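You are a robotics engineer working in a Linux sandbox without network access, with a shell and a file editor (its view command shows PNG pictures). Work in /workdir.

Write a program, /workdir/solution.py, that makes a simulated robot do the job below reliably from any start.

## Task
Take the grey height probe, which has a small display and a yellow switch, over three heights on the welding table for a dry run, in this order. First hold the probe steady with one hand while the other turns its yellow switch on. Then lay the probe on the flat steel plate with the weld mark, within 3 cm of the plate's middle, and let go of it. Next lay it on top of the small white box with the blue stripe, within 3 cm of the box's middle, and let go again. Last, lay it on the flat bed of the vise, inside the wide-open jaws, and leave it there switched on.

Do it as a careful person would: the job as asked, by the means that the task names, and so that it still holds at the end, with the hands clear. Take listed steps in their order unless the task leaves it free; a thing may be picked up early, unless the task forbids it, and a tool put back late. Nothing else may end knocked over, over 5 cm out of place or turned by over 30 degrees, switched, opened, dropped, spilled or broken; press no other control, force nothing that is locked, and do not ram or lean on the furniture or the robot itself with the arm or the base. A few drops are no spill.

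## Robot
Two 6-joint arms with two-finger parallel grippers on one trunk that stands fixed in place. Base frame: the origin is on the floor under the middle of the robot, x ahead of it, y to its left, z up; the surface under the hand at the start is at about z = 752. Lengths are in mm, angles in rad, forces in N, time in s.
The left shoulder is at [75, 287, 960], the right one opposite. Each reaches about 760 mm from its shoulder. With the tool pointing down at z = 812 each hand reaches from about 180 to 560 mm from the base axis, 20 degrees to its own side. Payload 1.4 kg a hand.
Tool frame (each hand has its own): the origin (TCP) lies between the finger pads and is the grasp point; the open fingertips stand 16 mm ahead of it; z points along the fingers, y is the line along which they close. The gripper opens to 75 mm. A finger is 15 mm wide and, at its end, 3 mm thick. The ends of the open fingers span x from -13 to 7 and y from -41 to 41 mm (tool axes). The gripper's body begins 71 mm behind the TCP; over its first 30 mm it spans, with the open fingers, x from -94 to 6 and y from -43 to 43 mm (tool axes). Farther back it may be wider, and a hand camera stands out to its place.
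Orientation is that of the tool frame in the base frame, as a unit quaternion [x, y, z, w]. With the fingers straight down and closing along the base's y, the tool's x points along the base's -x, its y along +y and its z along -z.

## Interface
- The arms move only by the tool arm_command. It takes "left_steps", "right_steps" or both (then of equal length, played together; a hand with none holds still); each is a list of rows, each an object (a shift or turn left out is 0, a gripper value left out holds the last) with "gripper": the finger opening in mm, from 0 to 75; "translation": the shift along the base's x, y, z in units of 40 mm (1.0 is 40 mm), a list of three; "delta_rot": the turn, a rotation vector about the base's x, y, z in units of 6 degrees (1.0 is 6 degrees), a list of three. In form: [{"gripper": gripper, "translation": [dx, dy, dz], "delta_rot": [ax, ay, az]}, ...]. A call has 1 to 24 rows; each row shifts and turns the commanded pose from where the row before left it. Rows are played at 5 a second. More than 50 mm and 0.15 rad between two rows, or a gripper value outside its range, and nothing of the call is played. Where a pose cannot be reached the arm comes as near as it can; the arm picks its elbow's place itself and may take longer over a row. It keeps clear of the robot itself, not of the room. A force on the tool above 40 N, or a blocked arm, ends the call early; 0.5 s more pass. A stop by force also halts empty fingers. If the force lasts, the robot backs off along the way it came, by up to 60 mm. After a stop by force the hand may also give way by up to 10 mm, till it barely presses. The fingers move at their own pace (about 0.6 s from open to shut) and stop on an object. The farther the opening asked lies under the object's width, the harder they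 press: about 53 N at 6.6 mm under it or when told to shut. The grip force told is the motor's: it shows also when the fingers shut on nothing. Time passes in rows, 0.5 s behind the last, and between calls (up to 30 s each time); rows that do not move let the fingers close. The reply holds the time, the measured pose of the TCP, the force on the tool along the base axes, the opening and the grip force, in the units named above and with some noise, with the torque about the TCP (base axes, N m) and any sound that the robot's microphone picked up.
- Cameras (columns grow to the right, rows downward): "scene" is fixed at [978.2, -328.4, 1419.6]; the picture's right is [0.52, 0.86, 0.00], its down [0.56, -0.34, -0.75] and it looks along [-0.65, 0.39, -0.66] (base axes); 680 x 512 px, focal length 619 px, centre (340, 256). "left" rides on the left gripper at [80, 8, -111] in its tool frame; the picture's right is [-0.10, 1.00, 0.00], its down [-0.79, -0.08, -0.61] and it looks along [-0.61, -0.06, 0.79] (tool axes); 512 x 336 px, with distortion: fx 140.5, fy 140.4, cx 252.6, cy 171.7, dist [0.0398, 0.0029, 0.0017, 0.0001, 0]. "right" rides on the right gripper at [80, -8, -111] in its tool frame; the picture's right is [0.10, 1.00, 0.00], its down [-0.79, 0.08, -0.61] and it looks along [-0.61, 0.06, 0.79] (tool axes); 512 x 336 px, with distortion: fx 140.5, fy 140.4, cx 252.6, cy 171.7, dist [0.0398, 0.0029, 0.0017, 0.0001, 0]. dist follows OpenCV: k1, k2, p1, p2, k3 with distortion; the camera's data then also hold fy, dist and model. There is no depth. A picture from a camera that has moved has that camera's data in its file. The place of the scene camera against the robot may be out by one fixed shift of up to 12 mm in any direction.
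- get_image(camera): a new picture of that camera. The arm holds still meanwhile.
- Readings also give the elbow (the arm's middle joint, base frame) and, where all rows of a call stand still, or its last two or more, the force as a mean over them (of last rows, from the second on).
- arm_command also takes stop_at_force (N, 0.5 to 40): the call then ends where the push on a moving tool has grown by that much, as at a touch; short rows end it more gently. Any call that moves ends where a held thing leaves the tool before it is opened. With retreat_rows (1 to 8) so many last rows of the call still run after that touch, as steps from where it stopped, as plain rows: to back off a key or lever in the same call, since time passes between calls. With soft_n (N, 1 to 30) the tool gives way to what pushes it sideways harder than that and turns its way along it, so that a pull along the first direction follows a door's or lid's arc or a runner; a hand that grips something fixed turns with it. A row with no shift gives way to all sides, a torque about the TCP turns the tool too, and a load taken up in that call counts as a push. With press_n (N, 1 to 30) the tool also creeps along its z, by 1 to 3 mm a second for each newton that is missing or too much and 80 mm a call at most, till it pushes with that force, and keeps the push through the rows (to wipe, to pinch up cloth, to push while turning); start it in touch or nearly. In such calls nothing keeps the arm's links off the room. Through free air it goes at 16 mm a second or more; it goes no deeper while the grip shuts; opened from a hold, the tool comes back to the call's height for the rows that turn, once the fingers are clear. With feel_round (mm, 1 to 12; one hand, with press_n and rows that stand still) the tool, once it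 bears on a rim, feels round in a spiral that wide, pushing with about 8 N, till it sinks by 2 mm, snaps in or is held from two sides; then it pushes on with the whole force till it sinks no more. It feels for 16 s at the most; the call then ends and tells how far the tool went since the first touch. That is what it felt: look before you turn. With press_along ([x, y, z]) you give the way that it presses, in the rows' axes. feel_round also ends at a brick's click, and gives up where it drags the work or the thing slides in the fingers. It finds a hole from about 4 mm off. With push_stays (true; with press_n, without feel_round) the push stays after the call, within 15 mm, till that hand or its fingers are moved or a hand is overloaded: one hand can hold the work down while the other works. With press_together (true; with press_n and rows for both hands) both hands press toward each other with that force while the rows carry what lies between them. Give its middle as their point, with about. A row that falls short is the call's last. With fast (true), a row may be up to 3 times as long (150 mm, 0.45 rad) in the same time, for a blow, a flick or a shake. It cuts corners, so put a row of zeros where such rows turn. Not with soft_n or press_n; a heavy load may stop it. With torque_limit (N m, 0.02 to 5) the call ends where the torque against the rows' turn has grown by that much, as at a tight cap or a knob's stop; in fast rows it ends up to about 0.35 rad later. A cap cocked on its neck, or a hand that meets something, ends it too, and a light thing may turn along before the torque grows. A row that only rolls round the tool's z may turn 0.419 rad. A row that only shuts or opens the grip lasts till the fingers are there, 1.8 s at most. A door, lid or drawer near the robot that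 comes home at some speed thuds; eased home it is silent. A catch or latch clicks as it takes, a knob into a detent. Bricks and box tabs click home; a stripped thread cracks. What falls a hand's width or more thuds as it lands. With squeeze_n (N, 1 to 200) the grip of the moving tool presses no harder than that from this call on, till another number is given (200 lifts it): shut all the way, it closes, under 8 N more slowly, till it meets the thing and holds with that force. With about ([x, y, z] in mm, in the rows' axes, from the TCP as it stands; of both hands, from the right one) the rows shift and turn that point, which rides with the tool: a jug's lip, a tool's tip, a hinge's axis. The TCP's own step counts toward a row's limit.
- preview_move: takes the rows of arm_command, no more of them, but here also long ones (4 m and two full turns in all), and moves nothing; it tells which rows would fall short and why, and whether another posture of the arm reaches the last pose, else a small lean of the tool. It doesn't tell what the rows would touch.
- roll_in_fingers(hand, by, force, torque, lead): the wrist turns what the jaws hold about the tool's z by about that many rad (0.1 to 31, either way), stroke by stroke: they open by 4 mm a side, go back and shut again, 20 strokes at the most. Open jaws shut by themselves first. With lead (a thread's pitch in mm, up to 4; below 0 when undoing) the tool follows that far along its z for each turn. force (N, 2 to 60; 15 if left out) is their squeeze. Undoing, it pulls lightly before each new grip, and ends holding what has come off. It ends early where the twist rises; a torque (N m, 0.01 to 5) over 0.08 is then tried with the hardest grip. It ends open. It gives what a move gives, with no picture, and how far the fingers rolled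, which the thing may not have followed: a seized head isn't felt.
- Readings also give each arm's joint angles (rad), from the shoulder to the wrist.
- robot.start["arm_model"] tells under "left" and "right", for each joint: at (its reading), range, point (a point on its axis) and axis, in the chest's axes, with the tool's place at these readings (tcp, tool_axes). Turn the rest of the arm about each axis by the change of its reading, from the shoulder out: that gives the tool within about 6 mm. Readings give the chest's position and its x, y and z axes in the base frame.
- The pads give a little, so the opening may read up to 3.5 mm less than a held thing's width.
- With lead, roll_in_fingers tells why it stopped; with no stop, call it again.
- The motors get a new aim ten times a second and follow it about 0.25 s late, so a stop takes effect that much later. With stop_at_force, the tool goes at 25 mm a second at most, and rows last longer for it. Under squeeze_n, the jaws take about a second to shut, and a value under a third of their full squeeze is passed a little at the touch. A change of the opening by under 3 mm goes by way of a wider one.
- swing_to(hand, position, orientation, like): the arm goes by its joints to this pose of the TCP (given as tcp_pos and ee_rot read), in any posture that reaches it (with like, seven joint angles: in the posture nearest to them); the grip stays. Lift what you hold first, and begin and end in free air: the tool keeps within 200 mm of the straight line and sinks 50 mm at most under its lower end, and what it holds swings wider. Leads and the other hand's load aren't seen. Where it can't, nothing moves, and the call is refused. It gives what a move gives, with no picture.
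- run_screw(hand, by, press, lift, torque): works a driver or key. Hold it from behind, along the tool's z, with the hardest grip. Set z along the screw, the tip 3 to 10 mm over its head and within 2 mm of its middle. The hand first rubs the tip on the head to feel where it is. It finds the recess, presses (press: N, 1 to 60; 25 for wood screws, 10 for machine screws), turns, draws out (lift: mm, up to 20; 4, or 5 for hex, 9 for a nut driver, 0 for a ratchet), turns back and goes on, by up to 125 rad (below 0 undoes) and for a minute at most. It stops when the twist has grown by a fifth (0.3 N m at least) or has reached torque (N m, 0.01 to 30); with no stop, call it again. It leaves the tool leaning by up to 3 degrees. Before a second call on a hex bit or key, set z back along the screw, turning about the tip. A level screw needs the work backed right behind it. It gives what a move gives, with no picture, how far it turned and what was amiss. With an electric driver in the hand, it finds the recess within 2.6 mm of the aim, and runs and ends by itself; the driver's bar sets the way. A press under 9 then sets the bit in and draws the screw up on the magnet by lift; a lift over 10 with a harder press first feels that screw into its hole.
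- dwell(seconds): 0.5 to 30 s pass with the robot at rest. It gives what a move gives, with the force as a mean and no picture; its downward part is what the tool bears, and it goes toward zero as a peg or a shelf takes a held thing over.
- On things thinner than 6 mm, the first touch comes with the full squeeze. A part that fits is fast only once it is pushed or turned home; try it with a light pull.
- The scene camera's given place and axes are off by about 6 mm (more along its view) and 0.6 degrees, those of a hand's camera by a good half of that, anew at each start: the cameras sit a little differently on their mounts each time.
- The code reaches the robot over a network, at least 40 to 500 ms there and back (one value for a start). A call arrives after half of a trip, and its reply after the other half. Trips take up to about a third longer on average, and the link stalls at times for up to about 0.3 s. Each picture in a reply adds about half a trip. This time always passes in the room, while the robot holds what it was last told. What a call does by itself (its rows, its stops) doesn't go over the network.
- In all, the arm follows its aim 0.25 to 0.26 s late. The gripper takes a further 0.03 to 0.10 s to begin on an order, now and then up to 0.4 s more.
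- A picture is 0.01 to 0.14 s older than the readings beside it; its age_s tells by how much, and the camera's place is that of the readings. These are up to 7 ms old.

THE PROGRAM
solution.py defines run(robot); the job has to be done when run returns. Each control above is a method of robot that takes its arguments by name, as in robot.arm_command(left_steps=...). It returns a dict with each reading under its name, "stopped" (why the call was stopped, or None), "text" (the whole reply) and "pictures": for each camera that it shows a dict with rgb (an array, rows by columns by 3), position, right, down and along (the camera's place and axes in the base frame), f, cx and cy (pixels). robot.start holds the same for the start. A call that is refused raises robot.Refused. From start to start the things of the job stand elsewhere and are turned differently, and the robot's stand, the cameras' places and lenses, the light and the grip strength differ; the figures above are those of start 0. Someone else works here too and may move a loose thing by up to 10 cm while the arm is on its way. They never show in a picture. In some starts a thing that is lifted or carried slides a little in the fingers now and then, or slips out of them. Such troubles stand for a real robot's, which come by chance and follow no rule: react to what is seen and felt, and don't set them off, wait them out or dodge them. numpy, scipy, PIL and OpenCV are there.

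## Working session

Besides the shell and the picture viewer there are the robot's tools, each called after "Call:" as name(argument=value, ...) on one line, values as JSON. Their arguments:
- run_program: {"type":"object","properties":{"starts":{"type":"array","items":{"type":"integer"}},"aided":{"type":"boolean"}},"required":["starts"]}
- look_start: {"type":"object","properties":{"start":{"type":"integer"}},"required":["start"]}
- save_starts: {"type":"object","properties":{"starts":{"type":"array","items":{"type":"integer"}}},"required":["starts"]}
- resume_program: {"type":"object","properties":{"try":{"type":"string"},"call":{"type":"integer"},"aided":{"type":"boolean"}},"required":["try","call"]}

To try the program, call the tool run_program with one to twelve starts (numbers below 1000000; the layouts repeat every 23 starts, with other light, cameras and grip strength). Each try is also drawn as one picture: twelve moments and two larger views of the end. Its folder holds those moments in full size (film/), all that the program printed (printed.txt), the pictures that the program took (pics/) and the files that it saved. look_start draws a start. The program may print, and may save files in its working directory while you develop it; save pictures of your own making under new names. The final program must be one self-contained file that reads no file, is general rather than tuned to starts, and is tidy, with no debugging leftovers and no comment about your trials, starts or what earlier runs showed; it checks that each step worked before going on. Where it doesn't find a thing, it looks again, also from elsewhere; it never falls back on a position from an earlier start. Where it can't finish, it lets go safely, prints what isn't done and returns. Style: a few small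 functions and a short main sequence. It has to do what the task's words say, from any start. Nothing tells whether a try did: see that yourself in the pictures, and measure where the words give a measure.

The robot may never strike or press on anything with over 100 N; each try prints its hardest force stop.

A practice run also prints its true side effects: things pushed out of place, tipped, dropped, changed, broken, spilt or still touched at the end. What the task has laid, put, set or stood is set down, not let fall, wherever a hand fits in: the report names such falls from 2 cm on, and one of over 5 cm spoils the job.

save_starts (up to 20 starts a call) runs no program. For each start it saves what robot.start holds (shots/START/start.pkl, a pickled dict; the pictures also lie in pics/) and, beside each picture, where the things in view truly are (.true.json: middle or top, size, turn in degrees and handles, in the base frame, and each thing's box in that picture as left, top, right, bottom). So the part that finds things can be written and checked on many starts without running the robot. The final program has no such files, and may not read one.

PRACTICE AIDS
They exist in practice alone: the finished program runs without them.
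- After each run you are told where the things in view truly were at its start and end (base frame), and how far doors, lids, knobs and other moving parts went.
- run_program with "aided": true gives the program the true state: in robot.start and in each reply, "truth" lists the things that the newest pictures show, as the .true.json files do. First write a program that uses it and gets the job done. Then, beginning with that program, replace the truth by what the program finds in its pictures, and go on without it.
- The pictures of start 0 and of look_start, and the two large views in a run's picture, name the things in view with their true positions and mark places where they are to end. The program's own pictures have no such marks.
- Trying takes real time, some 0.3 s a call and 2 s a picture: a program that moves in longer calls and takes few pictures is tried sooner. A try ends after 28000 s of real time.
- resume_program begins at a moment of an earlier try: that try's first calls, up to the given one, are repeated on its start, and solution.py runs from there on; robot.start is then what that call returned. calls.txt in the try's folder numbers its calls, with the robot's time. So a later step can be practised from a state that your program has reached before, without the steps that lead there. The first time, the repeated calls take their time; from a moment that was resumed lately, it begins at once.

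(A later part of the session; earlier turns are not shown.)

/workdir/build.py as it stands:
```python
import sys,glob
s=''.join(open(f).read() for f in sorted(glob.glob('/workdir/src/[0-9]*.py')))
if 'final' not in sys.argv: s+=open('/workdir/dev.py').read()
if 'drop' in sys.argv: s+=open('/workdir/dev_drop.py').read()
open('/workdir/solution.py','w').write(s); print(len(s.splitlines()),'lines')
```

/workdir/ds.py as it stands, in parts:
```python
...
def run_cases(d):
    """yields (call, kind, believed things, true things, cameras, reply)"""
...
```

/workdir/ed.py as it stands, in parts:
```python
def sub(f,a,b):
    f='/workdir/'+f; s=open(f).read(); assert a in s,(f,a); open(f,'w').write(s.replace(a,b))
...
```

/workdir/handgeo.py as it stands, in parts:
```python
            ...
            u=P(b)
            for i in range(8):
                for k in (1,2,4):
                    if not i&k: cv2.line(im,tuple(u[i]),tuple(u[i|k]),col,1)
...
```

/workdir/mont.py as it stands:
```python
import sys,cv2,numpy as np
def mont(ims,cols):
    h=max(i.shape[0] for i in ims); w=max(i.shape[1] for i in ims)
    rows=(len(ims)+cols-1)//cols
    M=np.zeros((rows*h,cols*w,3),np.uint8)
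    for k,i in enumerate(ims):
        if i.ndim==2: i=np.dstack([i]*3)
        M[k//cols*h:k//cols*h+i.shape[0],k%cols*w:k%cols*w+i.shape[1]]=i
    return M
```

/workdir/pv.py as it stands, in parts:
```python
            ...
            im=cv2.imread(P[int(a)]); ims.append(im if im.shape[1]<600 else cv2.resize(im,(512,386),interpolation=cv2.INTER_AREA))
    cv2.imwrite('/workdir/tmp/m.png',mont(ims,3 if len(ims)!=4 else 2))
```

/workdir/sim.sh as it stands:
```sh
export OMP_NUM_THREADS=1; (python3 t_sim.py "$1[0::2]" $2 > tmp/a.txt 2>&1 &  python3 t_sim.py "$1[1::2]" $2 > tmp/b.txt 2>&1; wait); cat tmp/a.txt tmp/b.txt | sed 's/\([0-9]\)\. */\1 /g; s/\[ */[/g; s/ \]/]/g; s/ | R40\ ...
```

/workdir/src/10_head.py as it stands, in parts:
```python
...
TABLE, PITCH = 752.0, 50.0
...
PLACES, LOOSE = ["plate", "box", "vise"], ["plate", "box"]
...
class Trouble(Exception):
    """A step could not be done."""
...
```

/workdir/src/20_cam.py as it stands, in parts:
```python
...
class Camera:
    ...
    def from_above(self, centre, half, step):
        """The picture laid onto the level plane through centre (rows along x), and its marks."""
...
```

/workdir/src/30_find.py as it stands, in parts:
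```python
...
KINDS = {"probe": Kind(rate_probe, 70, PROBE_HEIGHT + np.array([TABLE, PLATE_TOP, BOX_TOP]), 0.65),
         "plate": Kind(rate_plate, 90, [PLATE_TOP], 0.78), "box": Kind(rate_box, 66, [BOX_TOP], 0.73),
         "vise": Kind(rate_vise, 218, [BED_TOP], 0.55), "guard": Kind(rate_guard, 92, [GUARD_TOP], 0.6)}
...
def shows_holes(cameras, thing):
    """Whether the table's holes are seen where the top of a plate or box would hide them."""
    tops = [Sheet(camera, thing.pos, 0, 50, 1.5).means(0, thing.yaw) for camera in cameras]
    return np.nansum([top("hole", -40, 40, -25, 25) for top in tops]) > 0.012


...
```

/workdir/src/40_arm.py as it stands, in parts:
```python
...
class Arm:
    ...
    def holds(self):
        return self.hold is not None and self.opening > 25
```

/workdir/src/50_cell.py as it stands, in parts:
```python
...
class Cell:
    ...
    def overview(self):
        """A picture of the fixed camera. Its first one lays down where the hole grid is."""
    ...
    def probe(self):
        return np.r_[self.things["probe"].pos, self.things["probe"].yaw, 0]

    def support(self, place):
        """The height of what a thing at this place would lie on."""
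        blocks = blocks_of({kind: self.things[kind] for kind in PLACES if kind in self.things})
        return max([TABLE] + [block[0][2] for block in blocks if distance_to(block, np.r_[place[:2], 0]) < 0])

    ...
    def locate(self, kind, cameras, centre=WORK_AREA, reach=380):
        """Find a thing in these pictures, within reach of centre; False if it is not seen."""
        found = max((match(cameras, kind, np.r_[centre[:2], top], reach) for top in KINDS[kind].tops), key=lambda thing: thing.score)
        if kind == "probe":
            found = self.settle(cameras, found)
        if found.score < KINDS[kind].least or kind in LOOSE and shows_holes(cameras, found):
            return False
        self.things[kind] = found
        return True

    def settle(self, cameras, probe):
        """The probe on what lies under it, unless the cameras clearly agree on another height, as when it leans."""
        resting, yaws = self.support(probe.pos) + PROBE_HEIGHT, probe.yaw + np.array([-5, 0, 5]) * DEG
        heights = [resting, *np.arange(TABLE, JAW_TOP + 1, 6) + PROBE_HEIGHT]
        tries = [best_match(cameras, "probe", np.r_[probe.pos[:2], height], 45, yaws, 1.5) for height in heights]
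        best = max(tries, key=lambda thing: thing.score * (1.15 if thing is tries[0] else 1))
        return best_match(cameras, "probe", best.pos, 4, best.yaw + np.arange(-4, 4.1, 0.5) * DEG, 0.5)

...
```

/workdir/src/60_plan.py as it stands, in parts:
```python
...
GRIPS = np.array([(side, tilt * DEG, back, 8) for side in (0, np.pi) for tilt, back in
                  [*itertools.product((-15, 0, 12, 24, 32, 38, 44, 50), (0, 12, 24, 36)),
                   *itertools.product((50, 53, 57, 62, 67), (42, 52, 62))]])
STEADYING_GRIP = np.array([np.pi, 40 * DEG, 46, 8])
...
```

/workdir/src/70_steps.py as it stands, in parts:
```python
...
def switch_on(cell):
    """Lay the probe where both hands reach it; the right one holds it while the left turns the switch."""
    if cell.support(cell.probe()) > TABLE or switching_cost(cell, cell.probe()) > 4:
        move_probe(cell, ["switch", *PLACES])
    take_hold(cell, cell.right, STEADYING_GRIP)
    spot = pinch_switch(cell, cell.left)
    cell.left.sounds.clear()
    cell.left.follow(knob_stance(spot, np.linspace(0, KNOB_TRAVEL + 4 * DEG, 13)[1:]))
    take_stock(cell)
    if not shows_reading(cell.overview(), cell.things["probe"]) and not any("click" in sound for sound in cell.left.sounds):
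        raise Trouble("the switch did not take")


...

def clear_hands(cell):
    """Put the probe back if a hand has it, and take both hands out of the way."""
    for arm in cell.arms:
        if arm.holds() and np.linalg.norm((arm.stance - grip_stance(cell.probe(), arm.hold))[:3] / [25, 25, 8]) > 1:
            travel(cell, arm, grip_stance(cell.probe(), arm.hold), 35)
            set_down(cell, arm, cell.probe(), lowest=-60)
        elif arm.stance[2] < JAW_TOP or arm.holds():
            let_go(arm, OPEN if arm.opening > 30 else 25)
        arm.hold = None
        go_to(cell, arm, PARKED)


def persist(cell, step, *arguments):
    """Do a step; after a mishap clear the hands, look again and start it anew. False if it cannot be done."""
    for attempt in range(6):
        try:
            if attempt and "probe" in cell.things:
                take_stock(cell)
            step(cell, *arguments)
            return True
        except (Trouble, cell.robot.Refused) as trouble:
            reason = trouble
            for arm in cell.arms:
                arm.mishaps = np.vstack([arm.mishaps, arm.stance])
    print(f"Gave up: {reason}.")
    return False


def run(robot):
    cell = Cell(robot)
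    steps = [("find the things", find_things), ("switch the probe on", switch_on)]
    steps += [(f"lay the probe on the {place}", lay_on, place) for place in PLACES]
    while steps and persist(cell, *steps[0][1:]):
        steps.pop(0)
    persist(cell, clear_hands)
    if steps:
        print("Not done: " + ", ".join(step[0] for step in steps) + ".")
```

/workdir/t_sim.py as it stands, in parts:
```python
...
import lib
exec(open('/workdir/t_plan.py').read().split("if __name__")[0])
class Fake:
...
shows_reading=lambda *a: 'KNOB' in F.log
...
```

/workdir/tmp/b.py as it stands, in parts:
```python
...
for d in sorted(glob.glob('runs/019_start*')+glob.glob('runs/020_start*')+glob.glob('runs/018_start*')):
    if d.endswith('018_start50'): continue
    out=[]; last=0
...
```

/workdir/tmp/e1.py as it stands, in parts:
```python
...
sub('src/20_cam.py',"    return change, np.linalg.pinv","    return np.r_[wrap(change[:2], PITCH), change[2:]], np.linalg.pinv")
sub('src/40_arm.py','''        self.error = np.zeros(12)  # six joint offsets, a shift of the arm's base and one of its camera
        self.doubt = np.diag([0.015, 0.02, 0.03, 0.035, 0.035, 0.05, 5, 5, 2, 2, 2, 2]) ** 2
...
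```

```bash
cd /workdir; cat > tmp/e.py <<'E'
import sys; sys.path.insert(0,'/workdir')
from ed import *
sub('src/40_arm.py','self.opening > 25','self.opening > 3')
sub('src/60_plan.py','''(0, 12, 24, 36)),
''','''(0, 12, 24, 36)), *itertools.product((-15, 0, 24), (-28, -52)),
''')
sub('src/50_cell.py','''            found = self.settle(cameras, found)
        if found.score < KINDS[kind].least or kind in LOOSE and shows_holes(cameras, found):
            return False
''','''            found = self.settle(cameras, found)
        inside = kind == "probe" and found.pos[2] < self.support(found.pos) + 5
        if found.score < KINDS[kind].least or inside or kind in LOOSE and shows_holes(cameras, found):
            return False
''')
sub('src/70_steps.py','''    if cell.support(cell.probe()) > TABLE or switching_cost''','''    if shows_reading(cell.overview(), cell.things["probe"]):
        return
    if cell.support(cell.probe()) > TABLE or switching_cost''')
sub('src/70_steps.py','''def clear_hands(cell):''','''def check_display(cell):
    if not shows_reading(cell.overview(), cell.things["probe"]):
        raise Trouble("the probe's display shows no reading")


def clear_hands(cell):''')
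sub('src/70_steps.py','''for place in PLACES]
    while''','''for place in PLACES]
    steps += [("leave it switched on", check_display)]
    while''')
sub('src/70_steps.py','range(6):\n        try','range(8):\n        try')
E
python3 tmp/e.py; cat t_sim.py; cat > tmp/a.py <<'E'
import sys; sys.path.insert(0,'/workdir')
from ds import *
from mont import mont
ims=[]
for d,c0 in (('021_start70',57),('021_start75',97),('018_start50',490),('021_start73',106)):
  for call,kind,things,true,cams,reply in run_cases(d):
    if kind=='probe' and call>=c0:
        b=true['probe']
        for c in cams:
            im=c.from_above(b.pos,130,0.9)[0][...,::-1].copy()
            cv2.putText(im,f'{d[-2:]} {c.name}',(4,16),0,0.55,(0,255,255),1); ims.append(im)
        break
cv2.imwrite('tmp/m.png',mont(ims,6))
E
OMP_NUM_THREADS=1 python3 tmp/a.py
```

```text
"""Offline stand-in: ideal arms, true perception. usage: t_sim.py a b [v] [seed]"""
import sys,time,glob,copy
import lib
exec(open('/workdir/t_plan.py').read().split("if __name__")[0])
class Fake:
    class Refused(Exception): pass
    def __init__(s,n,seed):
        s.cell,s.front=world(n); s.start=load(n); s.T=dict(s.cell.things); s.rng=np.random.default_rng(seed*100+n); s.seed=seed
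        s.A={h:lib.Arm(s.start,h) for h in('left','right')}; s.q={h:np.array(s.start[h+'_joint angles'])[[0,1,3,4,5,6]] for h in s.A}
        s.aim={h:s.A[h].fk(s.q[h])[:2] for h in s.A}; s.op={h:75. for h in s.A}; s.held=None; s.calls=0; s.rows=0; s.log=[]; s.top=0; s.room=99; s.press=0; s.slips=2 if seed else 0
    def reply(s,stopped=None,text=''):
        s.calls+=1; r=dict(stopped=stopped,text=text,heard='click')
        for h in s.A: r[h+'_joint angles']=np.insert(s.q[h],2,0); r[h+'_opening']=s.op[h]; r[h+'_force']=[0,0,s.press if s.held and s.held[0]==h else 0]
        return r
    def dwell(s,seconds): return s.reply()
    def arm_command(s,**k):
        h='left' if 'left_steps' in k else 'right'
        for row in k[h+'_steps']:
            s.rows+=1; p,R=s.aim[h]; p=p+40*np.array(row.get('translation',[0,0,0])); R=lib.rv(6*DEG*np.array(row.get('delta_rot',[0,0,0])))@R; s.aim[h]=p,R
            if s.held and s.held[0]==h:
                F=pose(p,R)@s.held[1]; s.cell.things=s.T; low=s.cell.support(F[:3,3])+30-F[2,3]
                s.press=max(0,low)*.7
                if 0<low<30: p=p+low*UP; F[2,3]+=low
                s.T['probe']=Thing(F[:3,3],np.arctan2(F[1,0],F[0,0]),1); s.top=max(s.top,F[2,3]-782)
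                if s.slips and low<-20 and s.rng.random()<0.02:
                    s.slips-=1; s.held=None; s.op[h]=0; t=s.T['probe']; q=t.pos+np.r_[s.rng.normal(0,10,2),0]; q[2]=s.cell.support(q)+30; y=t.yaw+s.rng.normal(0,.2)
                    for k in range(400):
                        if min(distance_to(b,probe_points(np.r_[q,y,0])+UP).min() for a,o in s.T.items() if a not in('probe','plate') for b in blocks_of({a:o}))>0: break
                        q=t.pos+np.r_[s.rng.normal(0,10+k/4,2),0]; q[2]=s.cell.support(q)+30
                    s.T['probe']=Thing(q,y,1); s.log.append(f'SLIP{q}'); s.aim[h]=s.A[h].fk(s.q[h])[:2]; return s.reply('slip')
            s.q[h],e=s.A[h].ik(p,R,s.q[h])
            if e>3: s.log.append(f'REACH{e:.0f}'); s.aim[h]=s.A[h].fk(s.q[h])[:2]; return s.reply(text='out of reach')
            pts=carried(pose(p,R),hand_points(s.op[h]))
            rm,what,pi=min((distance_to(b,pts).min(),a,distance_to(b,pts).argmin()) for a,o in s.T.items() if a!='probe' for b in blocks_of({a:o}))
            if rm<min(0,s.room-1):
                import traceback; s.log.append(f"<{what}{rm:.0f} pt{hand_points(s.op[h])[pi]} {'/'.join(f.name for f in traceback.extract_stack()[-6:-3])}>")
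            s.room=min(s.room,rm)
            if 'gripper' in row:
                g=row['gripper']; t=s.T['probe']; loc=(p-t.pos)@turn(t.yaw*UP)
                if g==0 and s.op[h]>41 and abs(loc[1])<8 and -15<loc[2]<0:
                    s.held=h,np.linalg.inv(pose(p,R))@pose(t.pos,turn(t.yaw*UP)); s.op[h]=39.7; s.top=0; s.log.append(f'{h[0].upper()}{np.arccos(min(1,-R[2,2]))/DEG:.0f}/{abs(loc[0]):.0f}')
                elif g==0 and 10<s.op[h]<30 and abs(loc[0]-KNOB_AT)<9: s.op[h]=5.5; s.log.append('KNOB')
                elif g>0:
                    if s.held and s.held[0]==h: s.held=None; s.log.append(f'z{s.top:.0f}>{t.pos[:2]}{t.yaw/DEG:.0f} |')
                    s.op[h]=g
                elif s.op[h] not in(39.7,5.5): s.op[h]=0
        return s.reply()
def _ov(s):
    f=s.robot; s.corner=f.cell.corner; s.holes|=f.cell.holes
    nodes=np.dstack([(np.dstack(np.indices(s.holes.shape))-20)*PITCH+s.corner,0*s.holes])
    s.holes|=np.any([distance_to(b,nodes)<10 for b in blocks_of({'probe':f.p0})],0)&~np.any([distance_to(b,nodes)<8 for b in blocks_of(f.T)],0)
def _loc(s,kind,cameras,centre=None,reach=None):
    t=s.robot.T[kind]
    if reach and np.hypot(*(t.pos[:2]-centre[:2]))>reach: return False
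    s.things[kind]=t; return True
class _Cam:
    def mark(s,c,l): pass
Cell.overview=lambda s:(_ov(s),_Cam())[1]; Cell.look=lambda s,a:_Cam(); Cell.locate=_loc
best_match=lambda c,k,p,*a: Thing(p,0,1. if np.linalg.norm(F.T['probe'].pos-p)<7 else 0.)
shows_reading=lambda *a: 'KNOB' in F.log
_init=Trouble.__init__
def _t(s,m): F.log.append('!'+('slip' if F.log and F.log[-1][:4]=='SLIP' else m)); _init(s,m)
Trouble.__init__=_t
for n in (eval(sys.argv[1])):
    F=Fake(n,int(sys.argv[2]) if sys.argv[2:] else 0); F.p0=F.T['probe']; t=time.time(); run(F)
    print(n,' '.join(F.log),f'room{F.room:.0f} {F.calls}c {F.rows/5:.0f}s cpu{time.time()-t:.0f}',flush=True)
```

View /workdir/tmp/m.png

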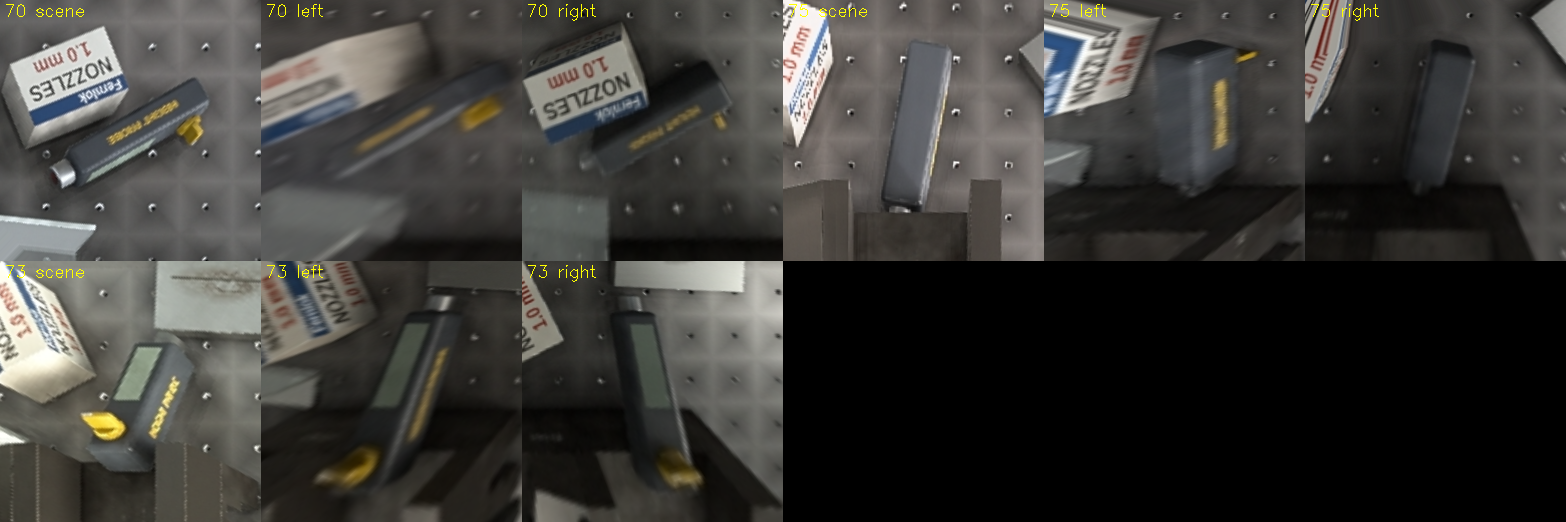

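```bash
cd /workdir; bash sim.sh 'range(23)' 3 400 | grep -vE "^[0-9]+ [^!<]*$" | sed -E 's/z[0-9]+>\[[^]]*\]-?[0-9]+//g' | cut -c1-260; grep -c room tmp/a.txt tmp/b.txt; grep -h -E "Gave|Not done|Error" tmp/a.txt tmp/b.txt; python3 build.py final; ls runs/020_start62 runs/020_start62/film | head -30; sed -n 1,5p runs/020_start62/calls.txt | cut -c1-200
```

```text
0 L50/36 SLIP[529 42 782] !slip L24/0 SLIP[494 37 782] !slip L12/0  K L0/0  | R0/0  | R50/24  | room4 251c 326s cpu27
2 L12/0  K L0/0 SLIP[387 206 782] !slip L0/0  | R0/0 SLIP[319 -158 782] !slip R0/52  | L24/0  | room1 244c 324s cpu23
4 L50/0 SLIP[601 143 782] !slip L24/12 SLIP[612 150 782] !slip L38/0  K L0/0  | R1/0  | R24/12  | room3 244c 304s cpu23
6 L12/0 SLIP[495 58 782] !slip L50/0  K L0/0  | R0/0 SLIP[333 -27 794] !slip R24/0  | R12/12  | room3 247c 310s cpu26
8 L44/0 SLIP[328 64 782] !slip L0/0 SLIP[327 56 782] !slip L0/0  K R0/12  | R0/0  | R50/24  | room4 258c 324s cpu25
10 L50/0 SLIP[664 129 782] !slip L38/12 SLIP[466 197 782] !slip L0/0  K R0/0  | R0/0  | R50/24  | room4 252c 324s cpu28
12 L50/12 SLIP[726 181 782] !slip L50/12  K L0/0  | R0/0 SLIP[320 -26 794] !slip R0/0  | R50/24  | room4 249c 319s cpu23
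14 L12/0 SLIP[477 56 782] !slip L0/0 SLIP[476 69 782] !slip L0/0  K L0/0  | R0/0  | L50/24  | room4 250c 324s cpu24
16 L0/0  K L0/0  | R0/0  | R24/12 SLIP[517 -46 832] !slip L44/36  | room4 217c 270s cpu18
18 L24/0  K L0/0  | R24/0 SLIP[288 198 794] !slip R50/0 SLIP[294 -203 782] !slip R0/0  | L50/24  | room4 248c 336s cpu20
20 L50/0 SLIP[549 199 782] !slip L12/0 SLIP[461 224 782] !slip L0/0  K L0/0  | R0/12  | R50/24  | room4 249c 323s cpu29
22 L53/42 SLIP[598 63 782] !slip L32/0  K L0/0  | R1/0  | R50/24  | room4 222c 286s cpu19
1 L50/0 SLIP[654 83 782] !slip L38/12 SLIP[608 115 782] !slip L50/0  K L0/0  | R0/0  | R50/24  | room4 249c 325s cpu30
3 L0/0 SLIP[436 38 782] !slip L0/24 SLIP[443 3 782] !slip L0/0  K L0/0  | R24/0  | L50/24  | room3 252c 334s cpu27
5 L0/0 SLIP[439 184 782] !slip L24/0  K L0/0 SLIP[386 15 782] !slip R0/0  | R0/0  | R24/12  | room3 251c 320s cpu22
7 L0/0  K L0/0  | R0/0  | R50/24 SLIP[461 -63 782] !slip R32/24 SLIP[557 -51 832] !slip L50/36  | room4 237c 309s cpu21
9 L0/12  K L0/0 SLIP[393 164 782] !slip L50/12  | R0/0 SLIP[411 -33 782] !slip R0/28  | L50/24  | room4 247c 322s cpu20
13 L50/0 SLIP[621 139 782] !slip L32/0 SLIP[548 165 782] !slip L12/0  K L0/0  | R0/0  | R50/24  | room4 246c 321s cpu24
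15 L24/0  K L0/0  | R12/12  | R67/42 SLIP[553 -71 782] !slip <plate-5 pt[98 20 -105] carry/take_hold/glide> R53/62  | room-5 222c 292s cpu19
17 L50/0  K R0/0  | R0/0  | R50/24 SLIP[645 -196 832] !slip R38/12 SLIP[618 -198 832] !slip R67/42  | room1 238c 311s cpu19
19 L44/12  K L0/0  | R24/0 SLIP[364 118 794] !slip R50/0 SLIP[405 -219 832] !slip R0/0  | L50/24  | room4 247c 325s cpu20
21 L24/0  K R0/0 SLIP[340 -61 782] !slip R0/12 SLIP[287 -266 794] !slip R0/0  | R0/0  | R24/0  | room2 246c 305s cpu23
tmp/a.txt:12
tmp/b.txt:11
977 lines
runs/020_start62:
calls.pkl
calls.txt
film
film.png
pics
printed.txt
solution.py
trace.txt

runs/020_start62/film:
00_0s.png
01_40s.png
02_100s.png
03_126s.png
04_170s.png
05_237s.png
06_311s.png
07_395s.png
08_522s.png
09_579s.png
10_639s.png
11_683s.png
1 0.2 s get_image
2 4.8 s arm_command
3 5.2 s get_image
4 10.4 s arm_command
5 10.7 s get_image
```

Call:
run_program(starts=[100,101,102,103])

```text
start 100: the program ran to its end; ended at 520 s after 274 calls; force stops 0; side effects: none; picture: runs/022_start100/film.png
truly, at the start (base frame, mm): laser height probe middle [681.0, 229.0, 767.0], turned 0.0 degrees; probe switch middle [625.0, 229.0, 789.0], turned to -0.0 degrees (shut 0.0, open 60.0); weld test plate middle [425.0, -12.0, 758.0], turned 161.0 degrees; nozzle box middle [347.0, -157.0, 777.0], turned 96.0 degrees; vise bed top [592.0, 59.0, 802.0], turned -90.0 degrees; pendant enabling button middle [505.0, 395.0, 796.0], slid to -0.0 (shut 0.0, open 3.0); pendant stop button middle [561.0, 371.0, 836.0], slid to 0.0 (shut 0.0, open 6.0); RUN key middle [489.0, 484.0, 812.0], slid to -0.0 (shut 0.0, open 2.0); clear spatter guard middle [519.0, -169.0, 787.0], turned -96.0 degrees; HOLD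 key middle [471.0, 506.0, 812.0], slid to -0.0 (shut 0.0, open 2.0); GAS key middle [453.0, 529.0, 812.0], slid to -0.0 (shut 0.0, open 2.0); SPEED key middle [511.0, 502.0, 812.0], slid to -0.0 (shut 0.0, open 2.0); vise jaw middle [592.0, -35.0, 822.0], slid to 30.0 (shut -70.0, open 36.0); CLEAR key middle [436.0, 551.0, 812.0], slid to -0.0 (shut 0.0, open 2.0); REC key middle [494.0, 524.0, 812.0], slid to -0.0 (shut 0.0, open 2.0); DEL key middle [476.0, 547.0, 812.0], slid to -0.0 (shut 0.0, open 2.0)
truly, at the end (base frame, mm): laser height probe middle [592.0, 48.0, 817.0], turned -1.0 degrees; probe switch middle [536.0, 49.0, 839.0], turned to 60.0 degrees (shut 0.0, open 60.0); weld test plate middle [425.0, -12.0, 758.0], turned 161.0 degrees; nozzle box middle [347.0, -157.0, 777.0], turned 96.0 degrees; vise bed top [592.0, 59.0, 802.0], turned -90.0 degrees; HOLD key middle [471.0, 506.0, 812.0], slid to -0.0 (shut 0.0, open 2.0); GAS key middle [453.0, 529.0, 812.0], slid to -0.0 (shut 0.0, open 2.0); pendant enabling button middle [505.0, 395.0, 796.0], slid to -0.0 (shut 0.0, open 3.0); RUN key middle [489.0, 484.0, 812.0], slid to -0.0 (shut 0.0, open 2.0); CLEAR key middle [436.0, 551.0, 812.0], slid to -0.0 (shut 0.0, open 2.0); REC key middle [494.0, 524.0, 812.0], slid to -0.0 (shut 0.0, open 2.0); DEL key middle [476.0, 547.0, 812.0], slid to -0.0 (shut 0.0, open 2.0); SPEED key middle [511.0, 502.0, 812.0], slid to -0.0 (shut 0.0, open 2.0); HOME key middle [459.0, 569.0, 812.0], slid to -0.0 (shut 0.0, open 2.0); pendant stop button middle [561.0, 371.0, 836.0], slid to 0.0 (shut 0.0, open 6.0); X plus key middle [517.0, 542.0, 812.0], slid to -0.0 (shut 0.0, open 2.0)
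truly, parts that move: probe switch turns from 0 (shut) to 60 (open) degrees: -0 at the start, -0 to 60 on the way, 60 at the end; pendant enabling button slides from 0 (shut) to 3 (open) mm: -0 at the start, -0 to -0 on the way, -0 at the end; pendant stop button slides from 0 (shut) to 6 (open) mm: 0 at the start, 0 to 0 on the way, 0 at the end; RUN key slides from 0 (shut) to 2 (open) mm: -0 at the start, -0 to -0 on the way, -0 at the end; HOLD key slides from 0 (shut) to 2 (open) mm: -0 at the start, -0 to -0 on the way, -0 at the end; GAS key slides from 0 (shut) to 2 (open) mm: -0 at the start, -0 to -0 on the way, -0 at the end; SPEED key slides from 0 (shut) to 2 (open) mm: -0 at the start, -0 to -0 on the way, -0 at the end; vise jaw slides from -70 (shut) to 36 (open) mm: 30 at the start, 30 to 30 on the way, 30 at the end

start 101: the program ran to its end; ended at 591 s after 300 calls; force stops 0; side effects: none; picture: runs/022_start101/film.png
truly, at the start (base frame, mm): laser height probe middle [506.0, 221.0, 767.0], turned 0.0 degrees; probe switch middle [451.0, 221.0, 789.0], turned to -0.0 degrees (shut 0.0, open 60.0); weld test plate middle [351.0, 70.0, 758.0], turned -174.0 degrees; nozzle box middle [406.0, -104.0, 777.0], turned 179.0 degrees; vise bed top [595.0, 53.0, 802.0], turned -90.0 degrees; clear spatter guard middle [522.0, -175.0, 787.0], turned -96.0 degrees; vise screw middle [595.0, -219.0, 821.0], turned to 2700.0 degrees (shut 0.0, open 360.0); vise jaw middle [595.0, -41.0, 822.0], slid to 30.0 (shut -70.0, open 36.0); pendant enabling button middle [555.0, 345.0, 796.0], slid to -0.0 (shut 0.0, open 3.0); RUN key middle [538.0, 434.0, 812.0], slid to -0.0 (shut 0.0, open 2.0); machine vise middle [595.0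, -5.0, 798.0], turned -90.0 degrees; pendant stop button middle [610.0, 321.0, 836.0], slid to 0.0 (shut 0.0, open 6.0); HOLD key middle [521.0, 456.0, 812.0], slid to -0.0 (shut 0.0, open 2.0); GAS key middle [503.0, 479.0, 812.0], slid to -0.0 (shut 0.0, open 2.0); CLEAR key middle [486.0, 501.0, 812.0], slid to -0.0 (shut 0.0, open 2.0); SPEED key middle [561.0, 452.0, 812.0], slid to -0.0 (shut 0.0, open 2.0)
truly, at the end (base frame, mm): laser height probe middle [604.0, 36.0, 817.0], turned -2.0 degrees; probe switch middle [549.0, 38.0, 839.0], turned to 60.0 degrees (shut 0.0, open 60.0); weld test plate middle [351.0, 70.0, 758.0], turned -174.0 degrees; nozzle box middle [406.0, -104.0, 777.0], turned 179.0 degrees; vise bed top [595.0, 53.0, 802.0], turned -90.0 degrees; CLEAR key middle [486.0, 501.0, 812.0], slid to -0.0 (shut 0.0, open 2.0); GAS key middle [503.0, 479.0, 812.0], slid to -0.0 (shut 0.0, open 2.0); HOLD key middle [521.0, 456.0, 812.0], slid to -0.0 (shut 0.0, open 2.0); RUN key middle [538.0, 434.0, 812.0], slid to -0.0 (shut 0.0, open 2.0); HOME key middle [509.0, 519.0, 812.0], slid to -0.0 (shut 0.0, open 2.0); DEL key middle [526.0, 497.0, 812.0], slid to -0.0 (shut 0.0, open 2.0); REC key middle [544.0, 474.0, 812.0], slid to -0.0 (shut 0.0, open 2.0); pendant enabling button middle [555.0, 345.0, 796.0], slid to -0.0 (shut 0.0, open 3.0); SPEED key middle [561.0, 452.0, 812.0], slid to -0.0 (shut 0.0, open 2.0); Z plus key middle [531.0, 537.0, 812.0], slid to -0.0 (shut 0.0, open 2.0); Y plus key middle [549.0, 515.0, 812.0], slid to -0.0 (shut 0.0, open 2.0)
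truly, parts that move: probe switch turns from 0 (shut) to 60 (open) degrees: -0 at the start, -0 to 60 on the way, 60 at the end; vise screw turns from 0 (shut) to 360 (open) degrees: 2700 at the start, 2700 to 2700 on the way, 2700 at the end; vise jaw slides from -70 (shut) to 36 (open) mm: 30 at the start, 30 to 30 on the way, 30 at the end; pendant enabling button slides from 0 (shut) to 3 (open) mm: -0 at the start, -0 to -0 on the way, -0 at the end; RUN key slides from 0 (shut) to 2 (open) mm: -0 at the start, -0 to -0 on the way, -0 at the end; pendant stop button slides from 0 (shut) to 6 (open) mm: 0 at the start, 0 to 0 on the way, 0 at the end; HOLD key slides from 0 (shut) to 2 (open) mm: -0 at the start, -0 to -0 on the way, -0 at the end; GAS key slides from 0 (shut) to 2 (open) mm: -0 at the start, -0 to -0 on the way, -0 at the end

start 102: the program ran to its end; ended at 527 s after 277 calls; force stops 0; side effects: none; picture: runs/022_start102/film.png
truly, at the start (base frame, mm): laser height probe middle [691.0, 129.0, 767.0], turned 0.0 degrees; probe switch middle [635.0, 129.0, 789.0], turned to -0.0 degrees (shut 0.0, open 60.0); weld test plate middle [449.0, -43.0, 758.0], turned 13.0 degrees; nozzle box middle [458.0, -248.0, 777.0], turned -3.0 degrees; vise bed top [658.0, 9.0, 802.0], turned -90.0 degrees; pendant enabling button middle [555.0, 345.0, 796.0], slid to -0.0 (shut 0.0, open 3.0); pendant stop button middle [611.0, 321.0, 836.0], slid to 0.0 (shut 0.0, open 6.0); RUN key middle [538.0, 434.0, 812.0], slid to -0.0 (shut 0.0, open 2.0); HOLD key middle [521.0, 456.0, 812.0], slid to -0.0 (shut 0.0, open 2.0); clear spatter guard middle [585.0, -219.0, 787.0], turned -96.0 degrees; GAS key middle [503.0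, 479.0, 812.0], slid to -0.0 (shut 0.0, open 2.0); CLEAR key middle [486.0, 501.0, 812.0], slid to -0.0 (shut 0.0, open 2.0); SPEED key middle [561.0, 452.0, 812.0], slid to -0.0 (shut 0.0, open 2.0); REC key middle [544.0, 474.0, 812.0], slid to -0.0 (shut 0.0, open 2.0)
truly, at the end (base frame, mm): laser height probe middle [666.0, -9.0, 817.0], turned -179.0 degrees; probe switch middle [721.0, -7.0, 839.0], turned to 60.0 degrees (shut 0.0, open 60.0); weld test plate middle [449.0, -43.0, 758.0], turned 13.0 degrees; nozzle box middle [458.0, -248.0, 777.0], turned -3.0 degrees; vise bed top [658.0, 9.0, 802.0], turned -90.0 degrees; CLEAR key middle [486.0, 501.0, 812.0], slid to -0.0 (shut 0.0, open 2.0); GAS key middle [503.0, 479.0, 812.0], slid to -0.0 (shut 0.0, open 2.0); HOLD key middle [521.0, 456.0, 812.0], slid to -0.0 (shut 0.0, open 2.0); RUN key middle [538.0, 434.0, 812.0], slid to -0.0 (shut 0.0, open 2.0); HOME key middle [509.0, 519.0, 812.0], slid to -0.0 (shut 0.0, open 2.0); DEL key middle [526.0, 497.0, 812.0], slid to -0.0 (shut 0.0, open 2.0); REC key middle [544.0, 474.0, 812.0], slid to -0.0 (shut 0.0, open 2.0); pendant enabling button middle [555.0, 345.0, 796.0], slid to -0.0 (shut 0.0, open 3.0); SPEED key middle [561.0, 452.0, 812.0], slid to -0.0 (shut 0.0, open 2.0); Z plus key middle [532.0, 537.0, 812.0], slid to -0.0 (shut 0.0, open 2.0); Y plus key middle [549.0, 514.0, 812.0], slid to -0.0 (shut 0.0, open 2.0)
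truly, parts that move: probe switch turns from 0 (shut) to 60 (open) degrees: -0 at the start, -0 to 60 on the way, 60 at the end; pendant enabling button slides from 0 (shut) to 3 (open) mm: -0 at the start, -0 to -0 on the way, -0 at the end; pendant stop button slides from 0 (shut) to 6 (open) mm: 0 at the start, 0 to 0 on the way, 0 at the end; RUN key slides from 0 (shut) to 2 (open) mm: -0 at the start, -0 to -0 on the way, -0 at the end; HOLD key slides from 0 (shut) to 2 (open) mm: -0 at the start, -0 to -0 on the way, -0 at the end; GAS key slides from 0 (shut) to 2 (open) mm: -0 at the start, -0 to -0 on the way, -0 at the end; CLEAR key slides from 0 (shut) to 2 (open) mm: -0 at the start, -0 to -0 on the way, -0 at the end; SPEED key slides from 0 (shut) to 2 (open) mm: -0 at the start, -0 to -0 on the way, -0 at the end

start 103: the program ran to its end; ended at 495 s after 278 calls; force stops 0; side effects: none; picture: runs/022_start103/film.png
truly, at the start (base frame, mm): laser height probe middle [589.0, 99.0, 767.0], turned 0.0 degrees; probe switch middle [533.0, 99.0, 789.0], turned to -0.0 degrees (shut 0.0, open 60.0); weld test plate middle [366.0, -223.0, 758.0], turned -79.0 degrees; nozzle box middle [517.0, -226.0, 777.0], turned 82.0 degrees; vise bed top [645.0, -143.0, 802.0], turned -90.0 degrees; CLEAR key middle [536.0, 501.0, 812.0], slid to -0.0 (shut 0.0, open 2.0); GAS key middle [553.0, 479.0, 812.0], slid to -0.0 (shut 0.0, open 2.0); HOME key middle [559.0, 519.0, 812.0], slid to -0.0 (shut 0.0, open 2.0); HOLD key middle [571.0, 456.0, 812.0], slid to -0.0 (shut 0.0, open 2.0); DEL key middle [576.0, 497.0, 812.0], slid to -0.0 (shut 0.0, open 2.0); RUN key middle [588.0, 434.0, 812.0], slid to -0.0 (shut 0.0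, open 2.0); REC key middle [594.0, 474.0, 812.0], slid to -0.0 (shut 0.0, open 2.0); Z plus key middle [582.0, 537.0, 812.0], slid to -0.0 (shut 0.0, open 2.0); Y plus key middle [599.0, 514.0, 812.0], slid to -0.0 (shut 0.0, open 2.0); SPEED key middle [611.0, 452.0, 812.0], slid to -0.0 (shut 0.0, open 2.0); X plus key middle [617.0, 492.0, 812.0], slid to -0.0 (shut 0.0, open 2.0)
truly, at the end (base frame, mm): laser height probe middle [660.0, -154.0, 817.0], turned -180.0 degrees; probe switch middle [715.0, -153.0, 839.0], turned to 60.0 degrees (shut 0.0, open 60.0); weld test plate middle [366.0, -223.0, 758.0], turned -79.0 degrees; nozzle box middle [517.0, -226.0, 777.0], turned 82.0 degrees; vise bed top [645.0, -143.0, 802.0], turned -90.0 degrees; CLEAR key middle [536.0, 501.0, 812.0], slid to -0.0 (shut 0.0, open 2.0); GAS key middle [553.0, 479.0, 812.0], slid to -0.0 (shut 0.0, open 2.0); HOLD key middle [571.0, 456.0, 812.0], slid to -0.0 (shut 0.0, open 2.0); clear spatter guard middle [572.0, -371.0, 787.0], turned -96.0 degrees; HOME key middle [559.0, 519.0, 812.0], slid to -0.0 (shut 0.0, open 2.0); RUN key middle [588.0, 434.0, 812.0], slid to -0.0 (shut 0.0, open 2.0); DEL key middle [576.0, 497.0, 812.0], slid to -0.0 (shut 0.0, open 2.0); REC key middle [594.0, 474.0, 812.0], slid to -0.0 (shut 0.0, open 2.0); pendant enabling button middle [605.0, 345.0, 796.0], slid to -0.0 (shut 0.0, open 3.0); SPEED key middle [611.0, 452.0, 812.0], slid to -0.0 (shut 0.0, open 2.0); Z plus key middle [582.0, 537.0, 812.0], slid to -0.0 (shut 0.0, open 2.0)
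truly, parts that move: probe switch turns from 0 (shut) to 60 (open) degrees: -0 at the start, -0 to 60 on the way, 60 at the end; CLEAR key slides from 0 (shut) to 2 (open) mm: -0 at the start, -0 to -0 on the way, -0 at the end; GAS key slides from 0 (shut) to 2 (open) mm: -0 at the start, -0 to -0 on the way, -0 at the end; HOME key slides from 0 (shut) to 2 (open) mm: -0 at the start, -0 to -0 on the way, -0 at the end; HOLD key slides from 0 (shut) to 2 (open) mm: -0 at the start, -0 to -0 on the way, -0 at the end; DEL key slides from 0 (shut) to 2 (open) mm: -0 at the start, -0 to -0 on the way, -0 at the end; RUN key slides from 0 (shut) to 2 (open) mm: -0 at the start, -0 to -0 on the way, -0 at the end; REC key slides from 0 (shut) to 2 (open) mm: -0 at the start, -0 to -0 on the way, -0 at the end
```

```bash
cd /workdir; ls; ls runs | tail -20; wc -l solution.py src/*.py
```

```text
armfit.py
arr.py
build.py
cand.py
dev.py
dev_drop.py
ds.py
ed.py
ev.py
exp_common.py
grid.py
handgeo.py
lib.py
marg.py
mont.py
os_.py
pics
pv.py
reg.py
regdata.py
rel.py
replay.py
runs
sd.py
sdall.py
shots
sim.sh
slips.py
solution.py
src
start0
summ.py
t_find.py
t_plan.py
t_sim.py
tmp
tr.py
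019_start60
019_start61
020_start62
020_start63
020_start64
020_start65
020_start66
020_start67
020_start68
020_start69
021_start70
021_start71
021_start72
021_start73
021_start74
021_start75
022_start100
022_start101
022_start102
022_start103
  977 solution.py
   74 src/10_head.py
   81 src/20_cam.py
  151 src/30_find.py
  146 src/40_arm.py
  151 src/50_cell.py
  132 src/60_plan.py
  242 src/70_steps.py
 1954 total
```

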